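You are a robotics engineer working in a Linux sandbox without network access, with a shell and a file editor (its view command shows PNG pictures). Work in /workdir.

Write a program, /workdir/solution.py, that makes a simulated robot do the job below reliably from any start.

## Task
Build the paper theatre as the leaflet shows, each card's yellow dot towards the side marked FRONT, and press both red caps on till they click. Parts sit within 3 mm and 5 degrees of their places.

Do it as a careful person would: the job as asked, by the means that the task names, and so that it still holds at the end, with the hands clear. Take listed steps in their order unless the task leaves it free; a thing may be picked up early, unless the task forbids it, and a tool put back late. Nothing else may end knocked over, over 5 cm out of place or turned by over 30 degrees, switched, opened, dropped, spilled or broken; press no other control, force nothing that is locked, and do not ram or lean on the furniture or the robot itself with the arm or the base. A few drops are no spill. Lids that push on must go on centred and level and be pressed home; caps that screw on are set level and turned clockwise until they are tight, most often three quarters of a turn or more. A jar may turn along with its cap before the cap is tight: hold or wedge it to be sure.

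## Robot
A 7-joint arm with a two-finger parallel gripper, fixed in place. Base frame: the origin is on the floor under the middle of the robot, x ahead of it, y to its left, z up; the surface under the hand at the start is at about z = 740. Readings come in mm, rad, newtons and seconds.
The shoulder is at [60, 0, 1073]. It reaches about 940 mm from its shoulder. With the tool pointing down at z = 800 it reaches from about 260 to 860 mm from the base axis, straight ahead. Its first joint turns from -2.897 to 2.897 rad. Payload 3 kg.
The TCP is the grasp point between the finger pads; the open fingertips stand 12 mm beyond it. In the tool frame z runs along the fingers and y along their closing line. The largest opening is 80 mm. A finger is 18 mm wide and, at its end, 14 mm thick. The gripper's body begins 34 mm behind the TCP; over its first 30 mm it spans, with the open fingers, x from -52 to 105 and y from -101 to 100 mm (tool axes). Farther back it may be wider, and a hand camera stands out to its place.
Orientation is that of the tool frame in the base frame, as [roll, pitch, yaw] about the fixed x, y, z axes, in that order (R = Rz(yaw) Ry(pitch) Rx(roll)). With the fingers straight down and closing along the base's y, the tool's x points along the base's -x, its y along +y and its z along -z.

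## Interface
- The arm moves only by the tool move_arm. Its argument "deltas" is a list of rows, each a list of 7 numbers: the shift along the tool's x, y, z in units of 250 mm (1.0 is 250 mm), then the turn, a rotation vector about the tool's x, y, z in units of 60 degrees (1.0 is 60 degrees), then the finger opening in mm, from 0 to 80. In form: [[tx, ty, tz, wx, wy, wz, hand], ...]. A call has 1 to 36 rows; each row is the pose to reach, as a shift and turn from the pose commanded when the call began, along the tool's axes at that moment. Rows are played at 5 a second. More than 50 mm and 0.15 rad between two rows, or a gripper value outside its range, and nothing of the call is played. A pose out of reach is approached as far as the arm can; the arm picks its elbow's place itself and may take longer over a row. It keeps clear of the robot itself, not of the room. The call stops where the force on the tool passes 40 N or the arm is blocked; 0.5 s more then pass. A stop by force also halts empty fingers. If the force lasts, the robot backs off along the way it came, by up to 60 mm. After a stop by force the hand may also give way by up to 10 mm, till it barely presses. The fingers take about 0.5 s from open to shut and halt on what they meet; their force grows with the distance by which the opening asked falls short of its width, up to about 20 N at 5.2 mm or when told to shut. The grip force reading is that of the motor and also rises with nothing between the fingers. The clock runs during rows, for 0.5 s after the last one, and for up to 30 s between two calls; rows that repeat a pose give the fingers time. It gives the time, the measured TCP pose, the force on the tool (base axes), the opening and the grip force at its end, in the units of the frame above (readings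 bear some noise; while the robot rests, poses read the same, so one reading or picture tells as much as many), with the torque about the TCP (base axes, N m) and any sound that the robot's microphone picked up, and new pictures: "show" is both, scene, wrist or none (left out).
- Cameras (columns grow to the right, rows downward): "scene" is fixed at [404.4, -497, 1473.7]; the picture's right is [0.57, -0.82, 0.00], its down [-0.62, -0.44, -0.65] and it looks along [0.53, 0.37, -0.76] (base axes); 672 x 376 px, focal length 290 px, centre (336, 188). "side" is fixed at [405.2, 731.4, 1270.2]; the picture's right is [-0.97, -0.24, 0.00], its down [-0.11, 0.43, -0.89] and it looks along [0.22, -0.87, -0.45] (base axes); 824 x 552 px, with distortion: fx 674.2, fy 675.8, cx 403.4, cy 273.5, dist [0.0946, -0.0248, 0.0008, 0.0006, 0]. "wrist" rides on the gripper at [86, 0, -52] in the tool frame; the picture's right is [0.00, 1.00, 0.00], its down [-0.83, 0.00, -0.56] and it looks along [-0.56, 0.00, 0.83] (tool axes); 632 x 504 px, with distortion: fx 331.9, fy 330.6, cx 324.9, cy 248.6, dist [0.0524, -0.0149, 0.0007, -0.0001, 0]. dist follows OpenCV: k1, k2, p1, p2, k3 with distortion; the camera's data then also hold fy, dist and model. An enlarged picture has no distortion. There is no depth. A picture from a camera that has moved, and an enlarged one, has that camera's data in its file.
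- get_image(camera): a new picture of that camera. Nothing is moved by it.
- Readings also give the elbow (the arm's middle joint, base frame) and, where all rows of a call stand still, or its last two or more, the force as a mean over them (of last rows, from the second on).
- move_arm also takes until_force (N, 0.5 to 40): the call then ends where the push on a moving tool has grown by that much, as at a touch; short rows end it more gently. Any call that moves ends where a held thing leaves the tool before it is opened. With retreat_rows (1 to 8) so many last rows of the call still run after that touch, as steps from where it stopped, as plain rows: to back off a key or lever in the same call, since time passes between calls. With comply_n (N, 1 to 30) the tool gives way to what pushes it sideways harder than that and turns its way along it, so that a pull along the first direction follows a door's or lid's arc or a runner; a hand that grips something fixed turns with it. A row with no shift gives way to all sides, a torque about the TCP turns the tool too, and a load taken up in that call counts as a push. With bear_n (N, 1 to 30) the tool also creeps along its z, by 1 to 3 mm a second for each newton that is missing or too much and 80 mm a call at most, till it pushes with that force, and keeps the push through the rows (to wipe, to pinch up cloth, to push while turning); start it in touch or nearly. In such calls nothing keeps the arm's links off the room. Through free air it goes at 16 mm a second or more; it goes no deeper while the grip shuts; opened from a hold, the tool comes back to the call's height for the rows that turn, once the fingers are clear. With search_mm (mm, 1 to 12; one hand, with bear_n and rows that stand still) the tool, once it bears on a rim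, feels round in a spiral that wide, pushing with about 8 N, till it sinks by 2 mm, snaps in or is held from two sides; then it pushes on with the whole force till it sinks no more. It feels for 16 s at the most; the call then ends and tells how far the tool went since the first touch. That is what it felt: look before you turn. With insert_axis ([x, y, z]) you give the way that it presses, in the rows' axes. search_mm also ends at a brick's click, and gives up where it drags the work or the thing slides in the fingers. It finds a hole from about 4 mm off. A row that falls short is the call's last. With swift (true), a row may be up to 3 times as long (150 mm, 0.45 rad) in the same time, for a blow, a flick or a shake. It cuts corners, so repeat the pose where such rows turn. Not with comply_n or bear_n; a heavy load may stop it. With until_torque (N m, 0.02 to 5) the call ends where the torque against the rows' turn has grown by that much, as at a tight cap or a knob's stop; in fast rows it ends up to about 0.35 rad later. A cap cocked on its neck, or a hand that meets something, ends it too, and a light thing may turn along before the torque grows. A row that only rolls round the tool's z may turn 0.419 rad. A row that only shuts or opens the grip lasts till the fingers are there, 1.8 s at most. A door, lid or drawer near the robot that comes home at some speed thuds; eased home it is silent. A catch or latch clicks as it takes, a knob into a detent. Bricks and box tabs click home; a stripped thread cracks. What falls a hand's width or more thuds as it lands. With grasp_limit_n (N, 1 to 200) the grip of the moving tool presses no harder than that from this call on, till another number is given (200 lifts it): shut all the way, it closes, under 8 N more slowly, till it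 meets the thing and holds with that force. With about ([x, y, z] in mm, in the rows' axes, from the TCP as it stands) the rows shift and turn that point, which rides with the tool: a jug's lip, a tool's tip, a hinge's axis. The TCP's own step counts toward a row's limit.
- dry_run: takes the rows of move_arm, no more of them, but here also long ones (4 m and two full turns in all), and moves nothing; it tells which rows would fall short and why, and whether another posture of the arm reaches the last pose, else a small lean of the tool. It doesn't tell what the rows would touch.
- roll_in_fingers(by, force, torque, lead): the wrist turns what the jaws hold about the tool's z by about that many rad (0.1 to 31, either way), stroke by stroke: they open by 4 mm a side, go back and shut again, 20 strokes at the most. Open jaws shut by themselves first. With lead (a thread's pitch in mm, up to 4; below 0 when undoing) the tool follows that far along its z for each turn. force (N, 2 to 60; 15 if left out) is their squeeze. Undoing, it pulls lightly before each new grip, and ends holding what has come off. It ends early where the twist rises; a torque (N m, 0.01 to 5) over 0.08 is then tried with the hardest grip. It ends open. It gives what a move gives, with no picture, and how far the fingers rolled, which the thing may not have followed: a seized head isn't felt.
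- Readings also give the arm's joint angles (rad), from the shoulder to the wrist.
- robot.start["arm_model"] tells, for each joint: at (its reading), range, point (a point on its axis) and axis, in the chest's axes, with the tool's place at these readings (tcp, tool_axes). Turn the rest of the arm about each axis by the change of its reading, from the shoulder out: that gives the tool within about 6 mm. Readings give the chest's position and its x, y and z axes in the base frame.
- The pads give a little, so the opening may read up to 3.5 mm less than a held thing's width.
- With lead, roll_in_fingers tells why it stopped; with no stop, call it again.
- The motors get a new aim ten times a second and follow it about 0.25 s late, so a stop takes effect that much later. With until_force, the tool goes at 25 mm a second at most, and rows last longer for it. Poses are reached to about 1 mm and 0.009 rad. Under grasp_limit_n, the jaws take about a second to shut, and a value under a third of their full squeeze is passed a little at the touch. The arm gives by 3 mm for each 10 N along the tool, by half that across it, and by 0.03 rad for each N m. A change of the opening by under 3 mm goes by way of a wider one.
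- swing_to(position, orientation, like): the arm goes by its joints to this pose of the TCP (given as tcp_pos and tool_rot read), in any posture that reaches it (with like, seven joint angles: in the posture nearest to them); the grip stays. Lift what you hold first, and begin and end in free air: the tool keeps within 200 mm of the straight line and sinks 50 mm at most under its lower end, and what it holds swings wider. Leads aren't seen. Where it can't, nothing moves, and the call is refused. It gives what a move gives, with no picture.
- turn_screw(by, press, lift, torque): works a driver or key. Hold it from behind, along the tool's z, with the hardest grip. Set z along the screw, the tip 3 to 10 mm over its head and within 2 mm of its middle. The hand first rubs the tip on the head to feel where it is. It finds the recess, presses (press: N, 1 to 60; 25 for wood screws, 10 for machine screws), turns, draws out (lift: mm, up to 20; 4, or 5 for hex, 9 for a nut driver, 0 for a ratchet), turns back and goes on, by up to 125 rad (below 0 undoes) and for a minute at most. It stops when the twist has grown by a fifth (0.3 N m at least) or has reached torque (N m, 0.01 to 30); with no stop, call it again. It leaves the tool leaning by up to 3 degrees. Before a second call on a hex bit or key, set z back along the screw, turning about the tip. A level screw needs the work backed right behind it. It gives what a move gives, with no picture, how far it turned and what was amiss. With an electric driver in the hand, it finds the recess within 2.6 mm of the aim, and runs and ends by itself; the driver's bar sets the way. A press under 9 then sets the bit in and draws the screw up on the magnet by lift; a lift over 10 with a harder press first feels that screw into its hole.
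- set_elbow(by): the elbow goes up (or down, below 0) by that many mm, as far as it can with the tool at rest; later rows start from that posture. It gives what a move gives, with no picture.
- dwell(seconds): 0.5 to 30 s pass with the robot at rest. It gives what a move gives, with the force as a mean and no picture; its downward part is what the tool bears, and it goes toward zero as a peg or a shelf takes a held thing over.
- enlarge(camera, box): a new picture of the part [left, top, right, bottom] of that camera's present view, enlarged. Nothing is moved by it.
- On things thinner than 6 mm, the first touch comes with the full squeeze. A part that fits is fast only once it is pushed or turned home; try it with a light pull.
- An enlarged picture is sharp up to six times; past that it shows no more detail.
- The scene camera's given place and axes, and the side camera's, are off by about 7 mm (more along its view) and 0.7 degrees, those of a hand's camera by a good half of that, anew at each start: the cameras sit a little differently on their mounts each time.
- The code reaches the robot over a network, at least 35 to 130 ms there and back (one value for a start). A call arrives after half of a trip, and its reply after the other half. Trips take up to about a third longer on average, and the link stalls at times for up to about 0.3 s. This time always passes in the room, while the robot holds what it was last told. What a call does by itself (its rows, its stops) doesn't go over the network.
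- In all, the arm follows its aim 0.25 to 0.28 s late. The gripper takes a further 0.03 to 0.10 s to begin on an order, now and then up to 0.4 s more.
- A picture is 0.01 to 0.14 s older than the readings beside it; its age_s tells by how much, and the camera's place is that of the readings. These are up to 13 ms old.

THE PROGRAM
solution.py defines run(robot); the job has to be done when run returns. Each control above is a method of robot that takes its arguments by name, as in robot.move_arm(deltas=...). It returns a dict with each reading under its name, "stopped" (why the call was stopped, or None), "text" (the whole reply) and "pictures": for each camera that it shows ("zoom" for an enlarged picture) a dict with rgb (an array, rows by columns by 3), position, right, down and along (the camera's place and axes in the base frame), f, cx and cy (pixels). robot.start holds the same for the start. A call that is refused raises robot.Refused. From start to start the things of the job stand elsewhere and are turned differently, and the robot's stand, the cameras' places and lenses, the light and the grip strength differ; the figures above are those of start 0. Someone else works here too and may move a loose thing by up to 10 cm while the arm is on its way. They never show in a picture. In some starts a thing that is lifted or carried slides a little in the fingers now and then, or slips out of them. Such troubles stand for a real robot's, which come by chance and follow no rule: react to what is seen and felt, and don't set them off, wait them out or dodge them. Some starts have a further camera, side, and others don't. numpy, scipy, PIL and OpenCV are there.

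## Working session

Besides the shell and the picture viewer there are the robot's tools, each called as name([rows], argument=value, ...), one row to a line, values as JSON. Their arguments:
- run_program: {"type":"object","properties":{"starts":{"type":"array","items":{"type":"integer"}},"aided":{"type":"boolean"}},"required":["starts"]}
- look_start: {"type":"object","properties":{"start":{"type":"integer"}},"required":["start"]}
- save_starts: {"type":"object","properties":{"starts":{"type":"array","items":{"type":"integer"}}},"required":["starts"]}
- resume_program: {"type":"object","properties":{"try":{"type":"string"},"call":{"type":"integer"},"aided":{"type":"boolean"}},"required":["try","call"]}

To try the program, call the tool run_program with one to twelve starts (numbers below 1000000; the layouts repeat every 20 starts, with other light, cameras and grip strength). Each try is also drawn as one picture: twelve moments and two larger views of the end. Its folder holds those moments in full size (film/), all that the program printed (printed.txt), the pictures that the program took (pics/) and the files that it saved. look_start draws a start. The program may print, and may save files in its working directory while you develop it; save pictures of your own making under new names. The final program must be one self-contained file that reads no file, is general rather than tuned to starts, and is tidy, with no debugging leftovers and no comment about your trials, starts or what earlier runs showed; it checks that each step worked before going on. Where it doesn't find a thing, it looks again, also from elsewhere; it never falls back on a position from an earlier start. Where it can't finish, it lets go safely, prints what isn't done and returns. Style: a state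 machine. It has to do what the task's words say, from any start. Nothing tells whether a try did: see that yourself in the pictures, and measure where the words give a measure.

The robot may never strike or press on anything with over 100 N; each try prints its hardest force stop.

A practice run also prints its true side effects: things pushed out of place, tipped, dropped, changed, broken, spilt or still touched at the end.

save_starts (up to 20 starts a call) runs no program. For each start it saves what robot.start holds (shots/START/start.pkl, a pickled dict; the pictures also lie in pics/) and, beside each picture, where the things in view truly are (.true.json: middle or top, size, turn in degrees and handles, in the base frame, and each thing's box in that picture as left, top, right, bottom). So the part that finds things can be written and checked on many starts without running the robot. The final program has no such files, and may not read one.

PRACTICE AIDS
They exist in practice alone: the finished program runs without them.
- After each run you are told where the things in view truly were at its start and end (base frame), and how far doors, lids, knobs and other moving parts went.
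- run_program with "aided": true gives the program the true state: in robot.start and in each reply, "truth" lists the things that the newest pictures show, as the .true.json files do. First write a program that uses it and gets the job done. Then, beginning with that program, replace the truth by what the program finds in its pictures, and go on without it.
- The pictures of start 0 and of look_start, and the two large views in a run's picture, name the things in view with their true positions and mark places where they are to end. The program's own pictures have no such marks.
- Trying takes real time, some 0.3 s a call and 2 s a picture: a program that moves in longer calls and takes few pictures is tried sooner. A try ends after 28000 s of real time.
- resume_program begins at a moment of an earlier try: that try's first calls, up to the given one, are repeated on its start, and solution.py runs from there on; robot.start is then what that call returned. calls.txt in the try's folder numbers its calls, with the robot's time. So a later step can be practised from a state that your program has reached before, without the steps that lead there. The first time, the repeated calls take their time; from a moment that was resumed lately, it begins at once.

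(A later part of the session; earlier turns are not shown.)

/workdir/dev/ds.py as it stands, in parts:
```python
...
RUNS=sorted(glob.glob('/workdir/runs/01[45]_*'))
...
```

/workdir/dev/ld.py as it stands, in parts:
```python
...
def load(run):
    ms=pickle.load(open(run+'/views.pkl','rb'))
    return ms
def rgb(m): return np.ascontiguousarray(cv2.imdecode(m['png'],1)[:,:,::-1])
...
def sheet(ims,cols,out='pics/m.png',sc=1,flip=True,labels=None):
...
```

View /workdir/pics/m.png

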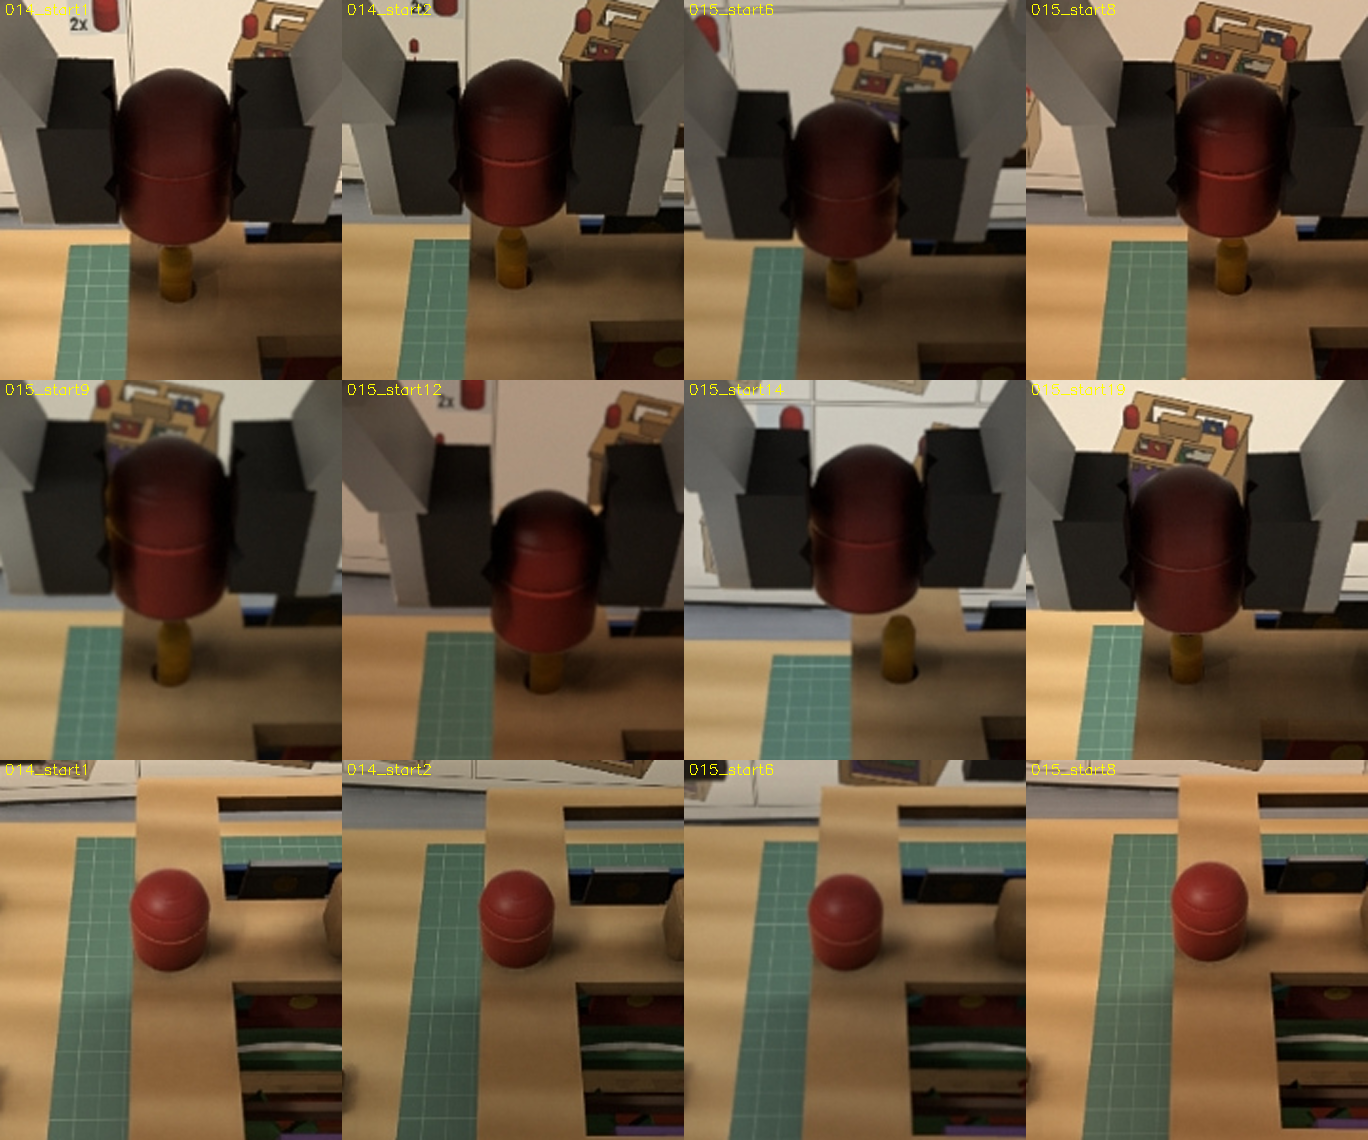

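```bash
cd /workdir; ls; ls dev runs
```

```text
cal1.pkl
cal1.py
dev
lib.py
mont.py
pics
runs
shots
solution.py
start0
t1.py
t2.py
t3.py
t4.py
t5.py
t6.py
v0
v1
vis.py
dev:
cal.pkl
camtool.pkl
collect_aided.py
ds.py
edges.py
geo.py
ld.py
t_board.py
t_cal.py
t_pad.py
t_v.py
t_var.py
tl.py
view.py

runs:
002_start0
003_start0
004_start0
005_start0
006_start0
007_start0
008_start0
009_start0
010_start0
011_start0
012_start0
013_start13
013_start14
013_start17
014_start1
014_start2
014_start4
015_start10
015_start11
015_start12
015_start14
015_start17
015_start19
015_start3
015_start5
015_start6
015_start7
015_start8
015_start9
016_start0
017_start0
018_start0
```

```bash
cd /workdir; cat dev/geo.py; cat dev/view.py
```

```text
import itertools
import cv2
import numpy as np
from scipy.optimize import least_squares
from scipy.spatial.transform import Rotation

inv = np.linalg.inv
rad = np.radians


def pose(position=(0, 0, 0), turn=(0, 0, 0)):
    """A 4x4 pose from a position and a rotation vector."""
    matrix = np.eye(4)
    matrix[:3, :3] = Rotation.from_rotvec(turn).as_matrix()
    matrix[:3, 3] = position
    return matrix


def shift(x=0.0, y=0.0, z=0.0):
    return pose((x, y, z))


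def spin(angle):
    return pose(turn=(0, 0, angle))


def apply(matrix, points):
    return np.asarray(points, float) @ matrix[:3, :3].T + matrix[:3, 3]


def turn_of(matrix):
    return Rotation.from_matrix(matrix[:3, :3]).as_rotvec()


def yaw_of(matrix):
    return np.arctan2(matrix[1, 0], matrix[0, 0])


def wrap(angle):
    return (angle + np.pi) % (2 * np.pi) - np.pi


def hand(position, heading=0.0, lean=0.0):
    """Tool pointing down with its camera looking along `heading`; a positive lean raises the camera."""
    return shift(*position) @ spin(heading) @ pose(turn=(0, np.pi + lean, 0))


class Arm:
    """Straight moves of the tool, always reckoned from its measured pose."""

    def __init__(self, robot):
        self.robot = robot
        self.opening = 80.0
        self.shoulder = np.array(robot.start["chest position"], float) + (60, 0, 0)
        self.note(robot.start)

    def note(self, reply):
        self.reply = reply
        self.tool = shift(*reply["tcp_pos"])
        self.tool[:3, :3] = Rotation.from_euler("xyz", reply["tool_rot"]).as_matrix()
        self.gap = reply["finger_gap"]

    def stretch(self, tool):
        """How far the wrist joint has to be from the shoulder for this tool pose."""
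        way = apply(tool, (0, 0, -207)) - self.shoulder
        along = way @ tool[:3, 2]
        return np.hypot(along, np.sqrt(way @ way - along ** 2) - 88)

    def winding(self, tool):
        """The tool's heading, counted on the branch that the last joint can turn through."""
        middle = np.arctan2(tool[1, 3], tool[0, 3]) + rad(47)
        return middle + wrap(np.arctan2(-tool[0, 1], tool[1, 1]) - middle)

    def steps(self, start, goal, step):
        swing = self.winding(goal) - self.winding(start)
        rest = turn_of(inv(spin(swing) @ start) @ goal)
        way = goal[:3, 3] - start[:3, 3]
        count = int(max(np.linalg.norm(way) / step, (abs(swing) + np.linalg.norm(rest)) / 0.13)) + 1
        for part in np.arange(1, count + 1) / count:
            tool = spin(swing * part) @ start @ pose(turn=rest * part)
            tool[:3, 3] = start[:3, 3] + way * part
            yield tool

    def go(self, *goals, opening=None, step=40.0, rest=0, **options):
        if opening is not None:
            self.opening = float(opening)
        path = [self.tool]
        for goal in goals:
            path += self.steps(path[-1], goal, step)
        path = path[1:] + [path[-1]] * rest
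        start = self.tool
        while path:
            rows, done = [], []
            for tool in path[:36]:
                move = inv(start) @ tool
                turn = turn_of(move)
                if np.linalg.norm(turn) > 2.8:
                    break
                rows.append([*(move[:3, 3] / 250).tolist(), *(turn / rad(60)).tolist(), self.opening])
            start, path = path[len(rows) - 1], path[len(rows):]
            self.note(self.robot.move_arm(deltas=rows, **options))
            if self.reply["stopped"]:
                return False
        return True

    def grip(self, opening):
        self.go(opening=opening, rest=3)
from geo import *

# ---- kit
BOARD_TOP = 749.0
BOARD = ((-110, -370, -9), (170, 370, 0))
MAT = ((-98, -110, 0), (158, 110, 0))
CASE = ((-58, -66, 0), (58, 66, 120))

GREEN = np.array([-1.0, 1.0, 0.0])
WARM = np.array([1.0, 0.0, -1.0])
LIGHT = np.array([1.0, 1.0, 1.0]) / 3


class View:
    """One picture, in log colours, with its camera model."""

    def __init__(self, picture, mount=np.eye(4), blocks=()):
        self.rgb = picture["rgb"].astype(np.float32)
        self.image = np.log(self.rgb + 6)
        self.blocks = list(blocks)
        axes = np.array([picture["right"], picture["down"], picture["along"]], float).T
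        self.given = pose(picture["position"], Rotation.from_matrix(axes).as_rotvec())
        self.camera = self.given @ mount
        self.focal = np.array([picture["f"], picture.get("fy", picture["f"])])
        self.centre = np.array([picture["cx"], picture["cy"]]) - 0.5
        self.lens = np.zeros(5) if picture.get("dist") is None else np.array(picture["dist"], float)

    def pixels(self, points, camera=None):
        """Pixel places of points; those behind the camera or far outside its field land off the picture."""
        local = apply(inv(self.camera if camera is None else camera), points)
        depth = np.maximum(local[..., 2], 1e-3)
        x, y = np.clip(local[..., 0] / depth, -1.6, 1.6), np.clip(local[..., 1] / depth, -1.6, 1.6)
        k1, k2, p1, p2, k3 = self.lens
        r = x * x + y * y
        gain = 1 + r * (k1 + r * (k2 + r * k3))
        bent = (x * gain + 2 * p1 * x * y + p2 * (r + 2 * x * x), y * gain + p1 * (r + 2 * y * y) + 2 * p2 * x * y)
        return np.stack(bent, -1) * self.focal + self.centre

    def read(self, pixels, image=None):
        """Picture values at pixel places, NaN outside the picture."""
        image = self.image if image is None else image
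        flat = pixels.reshape(-1, 2).astype(np.float32)
        padded = np.resize(flat, (len(flat) // 1024 + 1, 1024, 2))
        values = cv2.remap(image, padded, None, cv2.INTER_LINEAR, borderValue=(np.nan,) * 3)
        return values.reshape(-1, *image.shape[2:])[:len(flat)].reshape(pixels.shape[:-1] + image.shape[2:])

    def colours(self, points, image=None):
        return self.read(self.pixels(points), image)


def grid(xs, ys, z):
    """Points of a level grid; the first index runs along x."""
    x, y = np.meshgrid(xs, ys, indexing="ij")
    return np.stack([x, y, np.full(x.shape, float(z))], -1)


def inside(points, box, margin=0.0):
    low, high = np.array(box, float)[:, :2]
    return ((points[..., :2] >= low - margin) & (points[..., :2] <= high + margin)).all(-1)


def match_on_plane(maps, templates, step, reach, yaws):
    """Best (score, row, column, yaw) of turned templates in level maps; templates(points) gives one per map."""
    ticks = np.arange(-(reach // step), reach // step + 1) * step
    points = grid(ticks, ticks, 0)
    best = (-np.inf,)
    for yaw in yaws:
        kernels = templates(apply(spin(-yaw), points))
        score = sum(cv2.filter2D(np.nan_to_num(image).astype(np.float32), -1, kernel.astype(np.float32),
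                                 borderType=cv2.BORDER_CONSTANT) for image, kernel in zip(maps, kernels))
        place = np.unravel_index(score.argmax(), score.shape)
        best = max(best, (score[place], *place, yaw))
    return best


def find_board(views):
    """Rough pose of the case from the wooden board and its green mat, or None."""
    xs, ys = np.arange(-300, 1100, 5.0), np.arange(-1000, 1000, 5.0)
    wood, green = [], []
    for view in views:
        colours = view.colours(grid(xs, ys, BOARD_TOP))
        colours = colours - np.median(view.image.reshape(-1, 3) - (view.image @ LIGHT).reshape(-1, 1), 0)
        wood.append(np.clip((colours @ WARM - 0.15) / 0.25, 0, 1))
        green.append(np.clip((colours @ GREEN - 0.08) / 0.12, 0, 1))
    maps = [np.fmax.reduce(wood), np.fmax.reduce(green)]
    middle = np.mean(MAT, 0)

    def templates(points):
        points = points + middle
        mat, board = inside(points, MAT), inside(points, BOARD)
        regions = ((board & ~mat, inside(points, BOARD, 25) & ~board), (mat, inside(points, MAT, 25) & ~mat))
        return [plus / plus.sum() - minus / minus.sum() for plus, minus in regions]

    score, row, column, yaw = match_on_plane(maps, templates, 5.0, 430, rad(np.arange(0, 180, 3)))
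    score, row, column, yaw = match_on_plane(maps, templates, 5.0, 430, yaw + rad(np.arange(-2, 2.1, 0.5)))
    if np.cos(yaw - np.arctan2(ys[column], xs[row])) < 0:
        yaw -= np.pi
    return score, shift(xs[row], ys[column], BOARD_TOP) @ spin(yaw) @ shift(*-middle)
```

```bash
cd /workdir; cat dev/edges.py; cat dev/ds.py; cat dev/ld.py
```

```text
from view import *

WALL_IN, WALL_OUT, WALL_TOP = 55.7, 66.0, 120.0
TOOTH_IN, TOOTH_TOP, TOOTH_HALF, PITCH, FLOOR = 50.5, 118.9, 2.8, 13.0, 14.0
WALLS = [((-58, WALL_IN, 0), (58, WALL_OUT, 119.5)), ((-58, -WALL_OUT, 0), (58, -WALL_IN, 119.5)),
         ((-58, TOOTH_IN, 0), (58, WALL_OUT, 116)), ((-58, -WALL_OUT, 0), (58, -TOOTH_IN, 116)),
         ((-58, -60, 0), (58, 60, 13.5))]


def edge(start, end, outward, contrast, step):
    """Samples of a straight edge: place, direction, outward side, and the colour drop that shows it."""
    start, end = np.array(start, float), np.array(end, float)
    length = np.linalg.norm(end - start)
    count = max(1, int((length - 1.5) / step))
    places = (0.75 + (np.arange(count) + 0.5) * (length - 1.5) / count) / length
    return [[start + (end - start) * place, (end - start) / length, outward, contrast] for place in places]


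def mirrored(samples):
    """The samples together with their mirror images in both upright middle planes."""
    samples = np.array(samples, float)
    copies = []
    for flip in itertools.product((1, -1), (1, -1), (1,)):
        copies.append(samples * [flip, flip, flip, (1, 1, 1)])
    return np.concatenate(copies)


def outline(box, contrast, step):
    """The upper rim of a box."""
    (u0, v0, _), (u1, v1, z) = box
    return np.array(edge((u0, v0, z), (u1, v0, z), (0, -1, 0), contrast, step)
                    + edge((u0, v1, z), (u1, v1, z), (0, 1, 0), contrast, step)
                    + edge((u0, v0, z), (u0, v1, z), (-1, 0, 0), contrast, step)
                    + edge((u1, v0, z), (u1, v1, z), (1, 0, 0), contrast, step), float)


def case_edges():
    on_mat, lit = -GREEN / 0.2, LIGHT / 0.15
    samples = edge((58, 0, FLOOR), (58, 48, FLOOR), (1, 0, 0), on_mat, 4)
    samples += edge((58, TOOTH_IN, 15), (58, TOOTH_IN, 114), (1, 0, 0), on_mat, 5)
    samples += edge((58, WALL_OUT, 15), (58, WALL_OUT, 114), (0, 1, 0), on_mat, 5)
    for contrast in (on_mat, lit):
        samples += edge((0, WALL_OUT, WALL_TOP), (58, WALL_OUT, WALL_TOP), (0, 1, 0), contrast, 3)
        samples += edge((58, WALL_IN, WALL_TOP), (58, WALL_OUT, WALL_TOP), (1, 0, 0), contrast, 2)
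    for k in range(4):
        slot = (k + 0.5) * PITCH
        samples += edge((slot - 3, WALL_IN, WALL_TOP), (slot + 3, WALL_IN, WALL_TOP), (0, -1, 0), lit, 1.5)
        for side in (1, -1):
            u = slot + side * (PITCH / 2 - TOOTH_HALF)
            samples += edge((u, TOOTH_IN, TOOTH_TOP), (u, WALL_IN, TOOTH_TOP), (-side, 0, 0), lit, 1.5)
        u = (k + 1) * PITCH
        samples += edge((u - TOOTH_HALF, TOOTH_IN, TOOTH_TOP), (u + TOOTH_HALF, TOOTH_IN, TOOTH_TOP), (0, -1, 0), lit, 1.5)
    return mirrored(samples)


BOARD_EDGES = np.concatenate([outline(MAT, GREEN / 0.2, 8), outline(BOARD, WARM / 0.2, 14)])
CASE_EDGES = case_edges()


def hidden(points, eye, blocks):
    """Which points have one of the (pose, box) blocks between them and the eye."""
    result = np.zeros(len(points), bool)
    for frame, box in blocks:
        start = apply(inv(frame), points)
        ray = apply(inv(frame), eye) - start
        ray[np.abs(ray) < 1e-9] = 1e-9
        cuts = (np.array(box, float)[:, None] - start) / ray
        enter, leave = cuts.min(0).max(1), cuts.max(0).min(1)
        result |= (leave > np.maximum(enter, 0) + 0.6 / np.linalg.norm(ray, axis=1)) & (enter < 1)
    return result


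def peak(values, index):
    """Sub-sample offset of the peaks at `index` in the rows of `values`."""
    rows = np.arange(len(values))
    before, middle, after = (values[rows, index + k] for k in (-1, 0, 1))
    return np.clip(0.5 * (before - after) / np.minimum(before - 2 * middle + after, -1e-6), -1, 1)


def trace_edges(view, camera, body, samples, reach, blocks):
    """Looks across each visible edge sample for its colour drop within `reach` mm."""
    places, along, outward, contrast = samples.transpose(1, 0, 2)
    points = apply(body, places)
    pixels = view.pixels(points, camera)
    tangent = view.pixels(apply(body, places + 0.1 * along), camera) - pixels
    tangent /= np.linalg.norm(tangent, axis=1, keepdims=True) + 1e-9
    normal = tangent[:, ::-1] * (1, -1)
    normal *= np.sign(((view.pixels(apply(body, places + 0.1 * outward), camera) - pixels) * normal).sum(1))[:, None]
    seen = (pixels > 6).all(1) & (pixels < np.array(view.rgb.shape[1::-1]) - 7).all(1)
    seen = np.flatnonzero(seen & ~hidden(points, camera[:3, 3], blocks))
    if not len(seen):
        return places[seen], normal[seen], np.zeros(0), np.zeros(0), 0
    scale = apply(inv(camera), points[seen])[:, 2] / view.focal[0]
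    span = max(2, int(reach / np.median(scale)))
    ticks = np.arange(-span - 3, span + 4.0)
    lines = pixels[seen, None] + ticks[:, None] * normal[seen, None]
    profile = np.mean([view.read(lines + k * tangent[seen, None], view.rgb) for k in (-1.5, -0.5, 0.5, 1.5)], 0)
    slope = cv2.GaussianBlur(np.nan_to_num(np.linalg.norm(np.gradient(profile, axis=1), axis=2)), (5, 1), 0.8)
    level = (np.log(profile + 6) * contrast[seen, None]).sum(2)
    drop = np.nan_to_num(level[:, :-6] + level[:, 1:-5] - level[:, 5:-1] - level[:, 6:]) / 2
    middle = slope[:, 3:-3]
    valid = (middle >= slope[:, 2:-4]) & (middle > slope[:, 4:-2]) & (middle > 1.5) & (drop > 1)
    score = valid * np.minimum(drop, 4) * np.sqrt(middle) * np.exp(-0.5 * (ticks[3:-3] / (0.8 * span)) ** 2)
    best = score.argmax(1) + 3
    found = score.max(1) > 0
    target = (pixels[seen] * normal[seen]).sum(1) + ticks[best] + peak(slope, best)
    return places[seen][found], normal[seen][found], target[found], scale[found], len(seen)


def fit_edges(views, body, stages, spread, solids=(), mount_spread=(0,) * 6):
    """Moves a body, and if allowed the camera on its mount, until its edges lie on those of the pictures.

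    stages: (edge samples, search reach in mm), coarse to fine; spread: how far each of the six freedoms may be off.
    Returns the body's pose, the change of the mount and the share of the last stage's visible samples that fit."""
    spread = np.array([*spread, *mount_spread], float)
    free = np.flatnonzero(spread)

    def poses(x):
        change = np.zeros(12)
        change[free] = x * spread[free]
        return body @ pose(change[:3], change[3:6]), pose(change[6:9], change[9:])

    def misses(x):
        placed, mount = poses(x)
        return np.concatenate([((view.pixels(apply(placed, places), view.camera @ mount) * normal).sum(1) - target) * scale
                               for view, (places, normal, target, scale, _) in zip(views, traces)])

    def costs(x):
        miss = misses(x)
        return np.concatenate([np.sign(miss) * np.sqrt(np.log1p((4 * miss / reach) ** 2)) * reach / 4 / 0.5, x])

    x = np.zeros(len(free))
    for samples, reach in stages:
        placed, mount = poses(x)
        own = [(placed, box) for box in solids]
        traces = [trace_edges(view, view.camera @ mount, placed, samples, reach, own + view.blocks) for view in views]
        x = least_squares(costs, x, max_nfev=15).x
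    fit_edges.last = traces, misses(x)
    return *poses(x), (np.abs(misses(x)) < 0.5).sum() / max(40, sum(trace[-1] for trace in traces))


def pad_edges(gap):
    """Outline of the black finger pads in the tool frame."""
    inner, outer, dark = gap / 2 + 1, gap / 2 + PAD[0], -LIGHT / 0.35
    samples = np.array(edge((9, outer, -5), (9, outer, 8), (0, 1, 0), dark, 1)
                       + edge((9, inner, PAD[1]), (9, outer, PAD[1]), (0, 0, 1), dark, 1)
                       + edge((-9, inner, PAD[2]), (-9, outer - 1, PAD[2]), (0, 0, -1), dark, 1), float)
    return np.concatenate([samples, samples * ([(1, -1, 1)] * 3 + [(1, 1, 1)])])


PAD = [8.7, 8.7, -6.5]
import sys; sys.path.insert(0,'/workdir/dev')
from ld import *; from edges import *
def fingers(m): return (m['tool'],((-10,-m['gap']/2-35,-70),(10,m['gap']/2+35,12)))
def V(m,mount=np.eye(4),blocks=None): return View(picture(m),mount,[fingers(m)] if blocks is None else blocks)
def W(m,eye,blocks=None):
    v=V(m,blocks=blocks); v.camera=m['tool']@eye; v.tool=m['tool']; return v
def thing(m,name):
    ts=[t for t in m['truth'] if name in t['name']]
    return min(ts,key=lambda t:np.linalg.norm(t['centre']-m['tool'][:3,3])) if ts else None
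def draw(v,body,sc=1):
    im=np.clip(v.rgb,0,255).astype(np.uint8).copy(); (tr,),miss=fit_edges.last
    if sc!=1: im=cv2.resize(im,None,fx=sc,fy=sc,interpolation=cv2.INTER_CUBIC)
    for p,e in zip((v.pixels(apply(body,tr[0]))+.5)*sc-.5,miss): cv2.circle(im,tuple(np.round(p*8).astype(int)),9,(0,255,0) if abs(e)<.5 else (255,0,0),-1,cv2.LINE_AA,3)
    return im
def six(D): return np.r_[D[:3,3],turn_of(D)*1000]
RUNS=sorted(glob.glob('/workdir/runs/01[45]_*'))
np.set_printoptions(precision=2,suppress=True,linewidth=200)
ALL=np.concatenate([BOARD_EDGES,CASE_EDGES])
import pickle,cv2,numpy as np,glob
def load(run):
    ms=pickle.load(open(run+'/views.pkl','rb'))
    return ms
def rgb(m): return np.ascontiguousarray(cv2.imdecode(m['png'],1)[:,:,::-1])
def picture(m): return dict(m,rgb=rgb(m))
def sheet(ims,cols,out='pics/m.png',sc=1,flip=True,labels=None):
    o=[]
    for i,im in enumerate(ims):
        im=im[:,:,::-1] if im.ndim==3 else cv2.cvtColor(im,cv2.COLOR_GRAY2BGR)
        im=np.ascontiguousarray(im[::-1,::-1] if flip else im)
        if sc!=1: im=cv2.resize(im,None,fx=sc,fy=sc,interpolation=cv2.INTER_AREA if sc<1 else cv2.INTER_CUBIC)
        if labels: cv2.putText(im,str(labels[i]),(4,14),0,0.5,(0,255,255),1)
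        o.append(im)
    h=max(i.shape[0] for i in o);w=max(i.shape[1] for i in o)
    o=[cv2.copyMakeBorder(i,0,h-i.shape[0],0,w-i.shape[1],0) for i in o]
    while len(o)%cols: o.append(np.zeros_like(o[0]))
    cv2.imwrite(out,np.vstack([np.hstack(o[r:r+cols]) for r in range(0,len(o),cols)]))
```

```bash
cd /workdir; cat dev/collect_aided.py; cat dev/t_cal.py; cat dev/t_pad.py
```

```text
exec(open('/workdir/dev/geo.py').read())
import pickle, json
H={'night':(10,-300),'cottage':(10,-165),'mountain':(10,165),'cloud':(-75,-300),'fir':(-75,-165),'fence':(-75,165),'snow':(-75,300)}
CARDS=[('night',-27),('cloud',27),('mountain',0),('snow',-27),('cottage',27),('fir',0),('fence',-27),('window',27)]
def run(robot):
    a=Arm(robot); log=open('log.txt','w'); known={}; metas=[]
    def L(*x): log.write(' '.join(map(str,x))+'\n'); log.flush()
    def things(r):
        t=r.get('truth',[]); return t if isinstance(t,list) else t['things']
    def TP(t): return shift(*t['centre'])@spin(rad(t['yaw']+90))
    t=[t for t in things(robot.start) if t['name'].split()[0] in H][0]
    B=TP(t)@shift(-H[t['name'].split()[0]][0],-H[t['name'].split()[0]][1],-52)
    caps=[]
    def note(r):
        for t in things(r):
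            n=t['name']; p=apply(inv(B),t['centre'])
            if 'cap' in n:
                if not any(np.linalg.norm(p-c)<3 for c in caps): L('  CAP at',p.round(1),t['tilt']); caps.append(p)
                continue
            k=n.split()[0] if 'card' in n else n.split()[-1]
            if k in known and np.linalg.norm(np.subtract(known[k]['centre'],t['centre']))>2.5 and k!=cur[0]: L('  MOVED',k,apply(inv(B),known[k]['centre']).round(1),'->',p.round(1),t['yaw'],t['tilt'])
            known[k]=t
    cur=[None]; note(robot.start)
    def pic(tag,box=None,cam='wrist'):
        r=robot.enlarge(camera=cam,box=box) if box else robot.get_image(camera=cam)
        p=dict(r['pictures']['zoom' if box else cam]); rgb=p.pop('rgb'); p.update(tag=tag,cam=cam,tool=a.tool,B=B,truth=things(r),gap=a.gap,png=cv2.imencode('.jpg',rgb[:,:,::-1],[cv2.IMWRITE_JPEG_QUALITY,97,cv2.IMWRITE_JPEG_SAMPLING_FACTOR,cv2.IMWRITE_JPEG_SAMPLING_FACTOR_444])[1]); metas.append(p)
        pickle.dump(metas,open('views.pkl','wb')); note(r); return r
    def go(*g,**k):
        ok=a.go(*g,**k); r=a.reply
        e=(inv(B)@a.tool)[:3,3]-(inv(B)@g[-1])[:3,3] if g else np.zeros(3)
        L('go',(inv(B)@a.tool)[:3,3].round(1),'err',e.round(1),'gap',a.gap,'F',r['ft_force'],'t',r['time_s'],(r['stopped'] or '')[:90],[l for l in r['text'].split('\n') if 'heard' in l] or '')
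        return ok
    def inhand(r,name):
        ts=[t for t in things(r) if name in t['name']]
        if not ts: L('  INHAND',name,'not listed'); return
        t=min(ts,key=lambda t:np.linalg.norm(t['centre']-a.tool[:3,3]))
        L('  INHAND',name,apply(inv(a.tool),t['centre']).round(1),'at',apply(inv(B),t['centre']).round(1),'yaw',round(t['yaw']+90-np.degrees(yaw_of(B)),1),'tilt',t['tilt'],t['foot_top_z'])
        return t
    def up(z=251):
        T=a.tool.copy(); T[2,3]=max(T[2,3],749+z); return T
    def near(T):
        for i in range(40):
            if a.stretch(T)<690: break
            d=a.shoulder-T[:3,3]; d[2]=0; T=shift(*(d/np.linalg.norm(d)*10))@T
        return T
    go(near(B@hand((-30,0,280),0,rad(10)))); pic('cal')
    for hd in (90,-90):
        go(near(B@hand((0,0,230),rad(hd),rad(10)))); pic('cal')
    for s in (1,-1):
        go(near(B@hand((-90,s*230,240),0,rad(0)))); pic('cards'); pic('cards',[100,100,550,460])
    for k,(nm,t) in enumerate(CARDS):
        cur[0]=nm; L('==',nm); C=TP(known[nm])@shift(0,0,-52)
        v=apply(inv(B),C[:3,3])[1]; su=(3.5-k)*13
        opts=[]
        for s in (1,-1):
            for ln in range(0,32,4):
                G=hand((0,t,102),rad(90*s),rad(ln))
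                st=max(a.stretch(C@G),a.stretch(shift(z=130)@C@G))
                bad=abs(v)<200 and s*v>0 and t*v<=0
                opts.append((ln+(10 if s*t>0 else 0)+(1000+st if st>706 else 0)+(100 if bad else 0)+(0.5 if s<0 else 0),s,ln))
        _,s,ln=min(opts); L('  plan',s,ln); G=hand((0,t,102),rad(90*s),rad(ln))
        go(up(232),shift(z=130)@C@G,opening=24); go(shift(z=28)@C@G); r=pic(nm+'_pre'); C2=TP(known[nm])@shift(-1.7*(nm=='window'),0,-52)
        if np.linalg.norm(C2[:3,3]-C[:3,3])>5: go(up(232),shift(z=130)@C2@G)
        C=C2
        go(C@G,step=15); go(C@G); go(opening=0,rest=3); inhand(pic(nm+'_grip'),nm)
        go(shift(z=23)@C@G,step=10); go(shift(z=135)@C@G); inhand(pic(nm+'_lift'),nm)
        S=B@shift(su,0,14)@G
        go(shift(z=135)@S); go(shift(z=112)@S,step=15); go(shift(z=112)@S)
        tt=inhand(pic(nm+'_hov'),nm)
        if a.gap<1 or tt is None or np.linalg.norm(tt['centre']-a.tool[:3,3])>80:
            L('  LOST',nm); pic(nm+'_lost',cam='scene'); go(opening=24,rest=3); go(up(300)); pic(nm+'_lost'); continue
        e=apply(inv(B),tt['centre'])-[su,0,14+112+52]; e[:2]*=np.abs(e[:2])>1.5; e[2]*=abs(e[2])>2
        if e.any(): L('  CORR',e.round(1)); S=B@shift(*-e)@inv(B)@S; go(shift(z=112)@S)
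        go(shift(z=-4)@S,until_force=6,step=10)
        go(opening=16,rest=2); go(shift(z=50)@a.tool); inhand(pic(nm+'_done'),nm)
    L('== roof'); cur[0]=None
    go(up(),near(B@hand((60,-200,220),0,rad(0))),opening=70); pic('roof_look'); cur[0]='roof'
    for i in range(2):
        C=TP(known['roof'])@shift(0,0,-12)
        if abs(wrap(yaw_of(C)-yaw_of(B)))>np.pi/2: C=C@spin(np.pi)
        opts=[(abs(ln)+(hd!=0)*15+(1000 if max(a.stretch(C@hand((0,0,z),rad(hd),rad(ln))) for z in (20,160))>704 else 0)+(500 if ln<-12 else 0),hd,ln) for hd in (0,90,-90,180) for ln in range(-12,33,4)]
        _,hd,ln=min(opts); L('  plan',hd,ln); G=hand((0,0,20),rad(hd),rad(ln))
        go(shift(z=160)@C@G); go(shift(z=60)@C@G); pic('roof_pre')
        if np.linalg.norm(np.subtract(known['roof']['centre'],C[:3,3])[:2])<3: break
    go(C@G,step=20); go(C@G); go(opening=0,rest=3); inhand(pic('roof_grip'),'roof')
    go(shift(z=160)@C@G); inhand(pic('roof_lift'),'roof'); S=B@shift(0,0,120)@G
    go(shift(z=40)@S); go(shift(z=22)@S); go(shift(z=22)@S); tt=inhand(pic('roof_hov'),'roof')
    if a.gap>5 and tt:
        e=apply(inv(B),tt['centre']); e[2]=0; e*=np.abs(e)>1.2
        if e.any(): L('  CORR',e.round(1)); S=B@shift(*-e)@inv(B)@S; go(shift(z=22)@S)
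        go(shift(z=-5)@S,until_force=6,step=5)
    else: L('  LOST roof'); pic('roof_lost',cam='scene')
    go(opening=70,rest=2); go(shift(z=70)@a.tool); inhand(pic('roof_done'),'roof'); cur[0]=None
    for pv in (61,-61):
        L('== cap'); go(up(210),near(B@hand((60,200,200),0,0)),opening=40); r=pic('cap_look')
        cs=[t for t in things(r) if 'cap' in t['name'] and t['centre'][2]<800]
        if not cs: L('  NO CAP'); continue
        c=np.array(cs[0]['centre'])
        for i in range(2):
            C=shift(*c)@spin(yaw_of(B))@shift(z=-10)
            opts=[(abs(ln)+(hd!=0)*5+(1000 if max(a.stretch(C@hand((0,0,z),rad(hd),rad(ln))) for z in (14,180))>704 else 0),hd,ln) for hd in (0,-90,90) for ln in range(-8,33,4)]
            _,hd,ln=min(opts); L('  plan',hd,ln); G=hand((0,0,16),rad(hd),rad(ln))
            go(shift(z=170)@C@G); go(shift(z=50)@C@G); r=pic('cap_pre')
            cs=[np.array(t['centre']) for t in things(r) if 'cap' in t['name'] and t['centre'][2]<800]
            if not cs: break
            c2=min(cs,key=lambda q:np.linalg.norm(q-c)); moved=np.linalg.norm(c2-c)>2; c=c2
            if not moved: break
        go(C@G,step=20); go(C@G); go(opening=0,rest=3); inhand(pic('cap_grip'),'cap')
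        go(shift(z=170)@C@G); inhand(pic('cap_lift'),'cap'); S=B@shift(0,pv,127)@G
        go(shift(z=45)@S); go(shift(z=16)@S); go(shift(z=16)@S); tt=inhand(pic('cap_hov'),'cap'); pic('cap_hov',[225,240,425,400])
        if a.gap<5 or not tt: L('  LOST cap'); pic('cap_lost',cam='scene'); continue
        e=apply(inv(B),tt['centre'])-[0,pv,0]-(apply(inv(B),known['case']['centre']) if 'case' in known else 0); e[2]=0; e*=np.abs(e)>1.2
        if e.any(): L('  CORR',e.round(1)); S=B@shift(*-e)@inv(B)@S; go(shift(z=16)@S)
        go(shift(z=-6)@S,until_force=4,step=5)
        for i in range(10):
            if 'snap' in a.reply['text']: break
            go(shift(z=-1.5)@a.tool)
        go(opening=40,rest=2); go(shift(z=60)@a.tool); inhand(pic('cap_done'),'cap')
    go(up(),B@hand((-30,0,260),0,rad(10))); pic('final')
from ds import *
import time
ALL=np.concatenate([BOARD_EDGES,CASE_EDGES]); out={}
for run in RUNS:
    ms=load(run); B=ms[0]['B']; t0=time.time()
    vs=[V(ms[i]) for i in (0,1,2,3,5)]
    F,M,s=fit_edges(vs,B,[(BOARD_EDGES,16),(BOARD_EDGES,8),(BOARD_EDGES,4),(ALL,2.5),(ALL,1.5),(ALL,1)],(3,3,0,0,0,.01),WALLS,(5,5,10,.01,.01,.01))
    print(run[-8:],six(inv(B)@F)[[0,1,2,5]].round(1),six(M).round(1),f'{s:.2f}',round(time.time()-t0,1))
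    out[run]=(F,M)
pickle.dump(out,open('/workdir/dev/cal.pkl','wb'))
ims=[]
for run in RUNS[3:15:2]:
    ms=load(run); m=ms[1]; v=V(m,out[run][1]); g=m['gap']/2
    for sgn in (1,-1):
        Y,Z=np.meshgrid(np.arange(-6,26,.125),np.arange(-22,18,.125)); P=np.stack([9+0*Y,sgn*(g+Y),Z],-1)
        im=np.nan_to_num(v.colours(apply(m['tool'],P),v.rgb)); im=(255*(im/255)**.7).astype(np.uint8)
        for y in range(0,26,5): im[::6,int((y+6)*8)]=(255,255,0)
        for z in (-12,-6,0,6,12): im[int((z+22)*8),::6]=(255,255,0)
        ims.append(im)
sheet(ims,6,'/workdir/pics/m.png',flip=False)
from ds import *
cal=pickle.load(open('cal.pkl','rb')); R=[]
for run in RUNS:
    ms=load(run); o=[]
    for i in (0,1,2,3,5):
        m=ms[i]; v=V(m,cal[run][1],[]); S=pad_edges(m['gap'])
        pl,n,t,sc,cnt=trace_edges(v,v.camera,m['tool'],S,2.5,[])
        r=[]
        for sel,d in ((np.abs(np.abs(pl[:,1])-m['gap']/2-PAD[0])<1e-3,None),(pl[:,2]==PAD[1],(0,0,1)),(pl[:,2]==PAD[2],(0,0,1))):
            p=pl[sel]; dd=np.array(d) if d else np.sign(p[:,1:2])*[0,1,0]
            a=(v.pixels(apply(m['tool'],p))*n[sel]).sum(1); b=(v.pixels(apply(m['tool'],p+dd))*n[sel]).sum(1)
            e=(t[sel]-a)/(b-a); r.append((np.median(e[p[:,1]>0])+np.median(e[p[:,1]<0]))/2)
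            if d is None: r.append((np.median(e[p[:,1]>0])-np.median(e[p[:,1]<0]))/2)
        o.append(r)
    print(run[-8:],np.nanmedian(o,0),np.nanstd(o,0),[ms[i]['gap'] for i in (0,1,2,3,5)],apply(inv(m['tool']),v.given[:3,3]),round(m['f'])); R.append(np.nanmedian(o,0))
print(np.median(R,0),np.std(R,0))
```

```bash
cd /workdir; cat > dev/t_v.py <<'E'
from ds import *
ms=load(RUNS[0])
print([m['tag'] for m in ms])
sheet([rgb(ms[i]) for i in (0,1,3,5)]+[rgb(m) for m in ms if m['tag'] in('roof_look','cap_look')][:2],3,'/workdir/pics/m.png')
for t in ms[3]['truth']: print(t)
E
python dev/t_v.py
```

```text
['cal', 'cal', 'cal', 'cards', 'cards', 'cards', 'cards', 'night_pre', 'night_grip', 'night_lift', 'night_hov', 'night_done', 'cloud_pre', 'cloud_grip', 'cloud_lift', 'cloud_hov', 'cloud_done', 'mountain_pre', 'mountain_grip', 'mountain_lift', 'mountain_hov', 'mountain_done', 'snow_pre', 'snow_grip', 'snow_lift', 'snow_hov', 'snow_done', 'cottage_pre', 'cottage_grip', 'cottage_lift', 'cottage_hov', 'cottage_done', 'fir_pre', 'fir_grip', 'fir_lift', 'fir_hov', 'fir_done', 'fence_pre', 'fence_grip', 'fence_lift', 'fence_hov', 'fence_done', 'window_pre', 'window_grip', 'window_lift', 'window_hov', 'window_done', 'roof_look', 'roof_pre', 'roof_grip', 'roof_lift', 'roof_hov', 'roof_done', 'cap_look', 'cap_pre', 'cap_grip', 'cap_lift', 'cap_hov', 'cap_hov', 'cap_done', 'cap_look', 'cap_pre', 'cap_grip', 'cap_lift', 'cap_hov', 'cap_hov', 'cap_done', 'final']
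{'name': 'window card', 'centre': [636.0, 220.0, 801.0], 'size': [110.0, 2.0, 104.0], 'yaw': -90.0, 'tilt': 2, 'foot_top_z': [749.0, 853.0]}
{'name': 'fence card', 'centre': [553.0, 85.0, 801.0], 'size': [110.0, 2.0, 104.0], 'yaw': -90.0, 'tilt': 0, 'foot_top_z': [749.0, 853.0]}
{'name': 'fir tree card', 'centre': [553.0, -245.0, 801.0], 'size': [110.0, 2.0, 104.0], 'yaw': -90.0, 'tilt': 0, 'foot_top_z': [749.0, 853.0]}
{'name': 'cottage card', 'centre': [638.0, -245.0, 801.0], 'size': [110.0, 2.0, 104.0], 'yaw': -90.0, 'tilt': 0, 'foot_top_z': [749.0, 853.0]}
{'name': 'snow hill card', 'centre': [553.0, 220.0, 801.0], 'size': [110.0, 2.0, 104.0], 'yaw': -90.0, 'tilt': 0, 'foot_top_z': [749.0, 853.0]}
{'name': 'mountain card', 'centre': [638.0, 85.0, 801.0], 'size': [110.0, 2.0, 104.0], 'yaw': -90.0, 'tilt': 0, 'foot_top_z': [749.0, 853.0]}
{'name': 'cloud card', 'centre': [553.0, -380.0, 801.0], 'size': [110.0, 2.0, 104.0], 'yaw': -90.0, 'tilt': 0, 'foot_top_z': [749.0, 853.0]}
{'name': 'night sky card', 'centre': [638.0, -380.0, 801.0], 'size': [110.0, 2.0, 104.0], 'yaw': -90.0, 'tilt': 0, 'foot_top_z': [749.0, 853.0]}
{'name': 'theatre roof', 'centre': [730.0, -280.0, 761.0], 'size': [140.0, 116.0, 24.0], 'yaw': -90.0, 'tilt': 0, 'foot_top_z': [749.0, 773.0]}
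{'name': 'pin cap', 'centre': [718.0, 155.0, 759.0], 'size': [18.0, 18.0, 20.0], 'yaw': 90.0, 'tilt': 0, 'foot_top_z': [749.0, 769.0]}
{'name': 'pin cap', 'centre': [735.0, 78.0, 759.0], 'size': [18.0, 18.0, 20.0], 'yaw': 72.0, 'tilt': 0, 'foot_top_z': [749.0, 769.0]}
{'name': 'theatre case', 'centre': [628.0, -80.0, 817.0], 'size': [132.0, 116.0, 137.0], 'yaw': -90.0, 'tilt': 0, 'foot_top_z': [749.0, 886.0]}
{'name': 'paper theatre board', 'centre': [658.0, -80.0, 751.0], 'size': [740.0, 280.0, 22.0], 'yaw': -90.0, 'tilt': 0, 'foot_top_z': [740.0, 762.0]}
{'name': 'yellow baby t-shirt', 'centre': [890.0, 278.0, 771.0], 'corners': [[808.0, 351.0, 752.0], [837.0, 209.0, 747.0], [963.0, 227.0, 746.0], [964.0, 330.0, 749.0]], 'top_z': 847.0, 'own_corners': [[819.0, 248.0, 741.0], [882.0, 262.0, 742.0], [963.0, 227.0, 746.0], [851.0, 364.0, 741.0]], 'lies_open': 0.23, 'neck': [964.0, 330.0, 749.0]}
```

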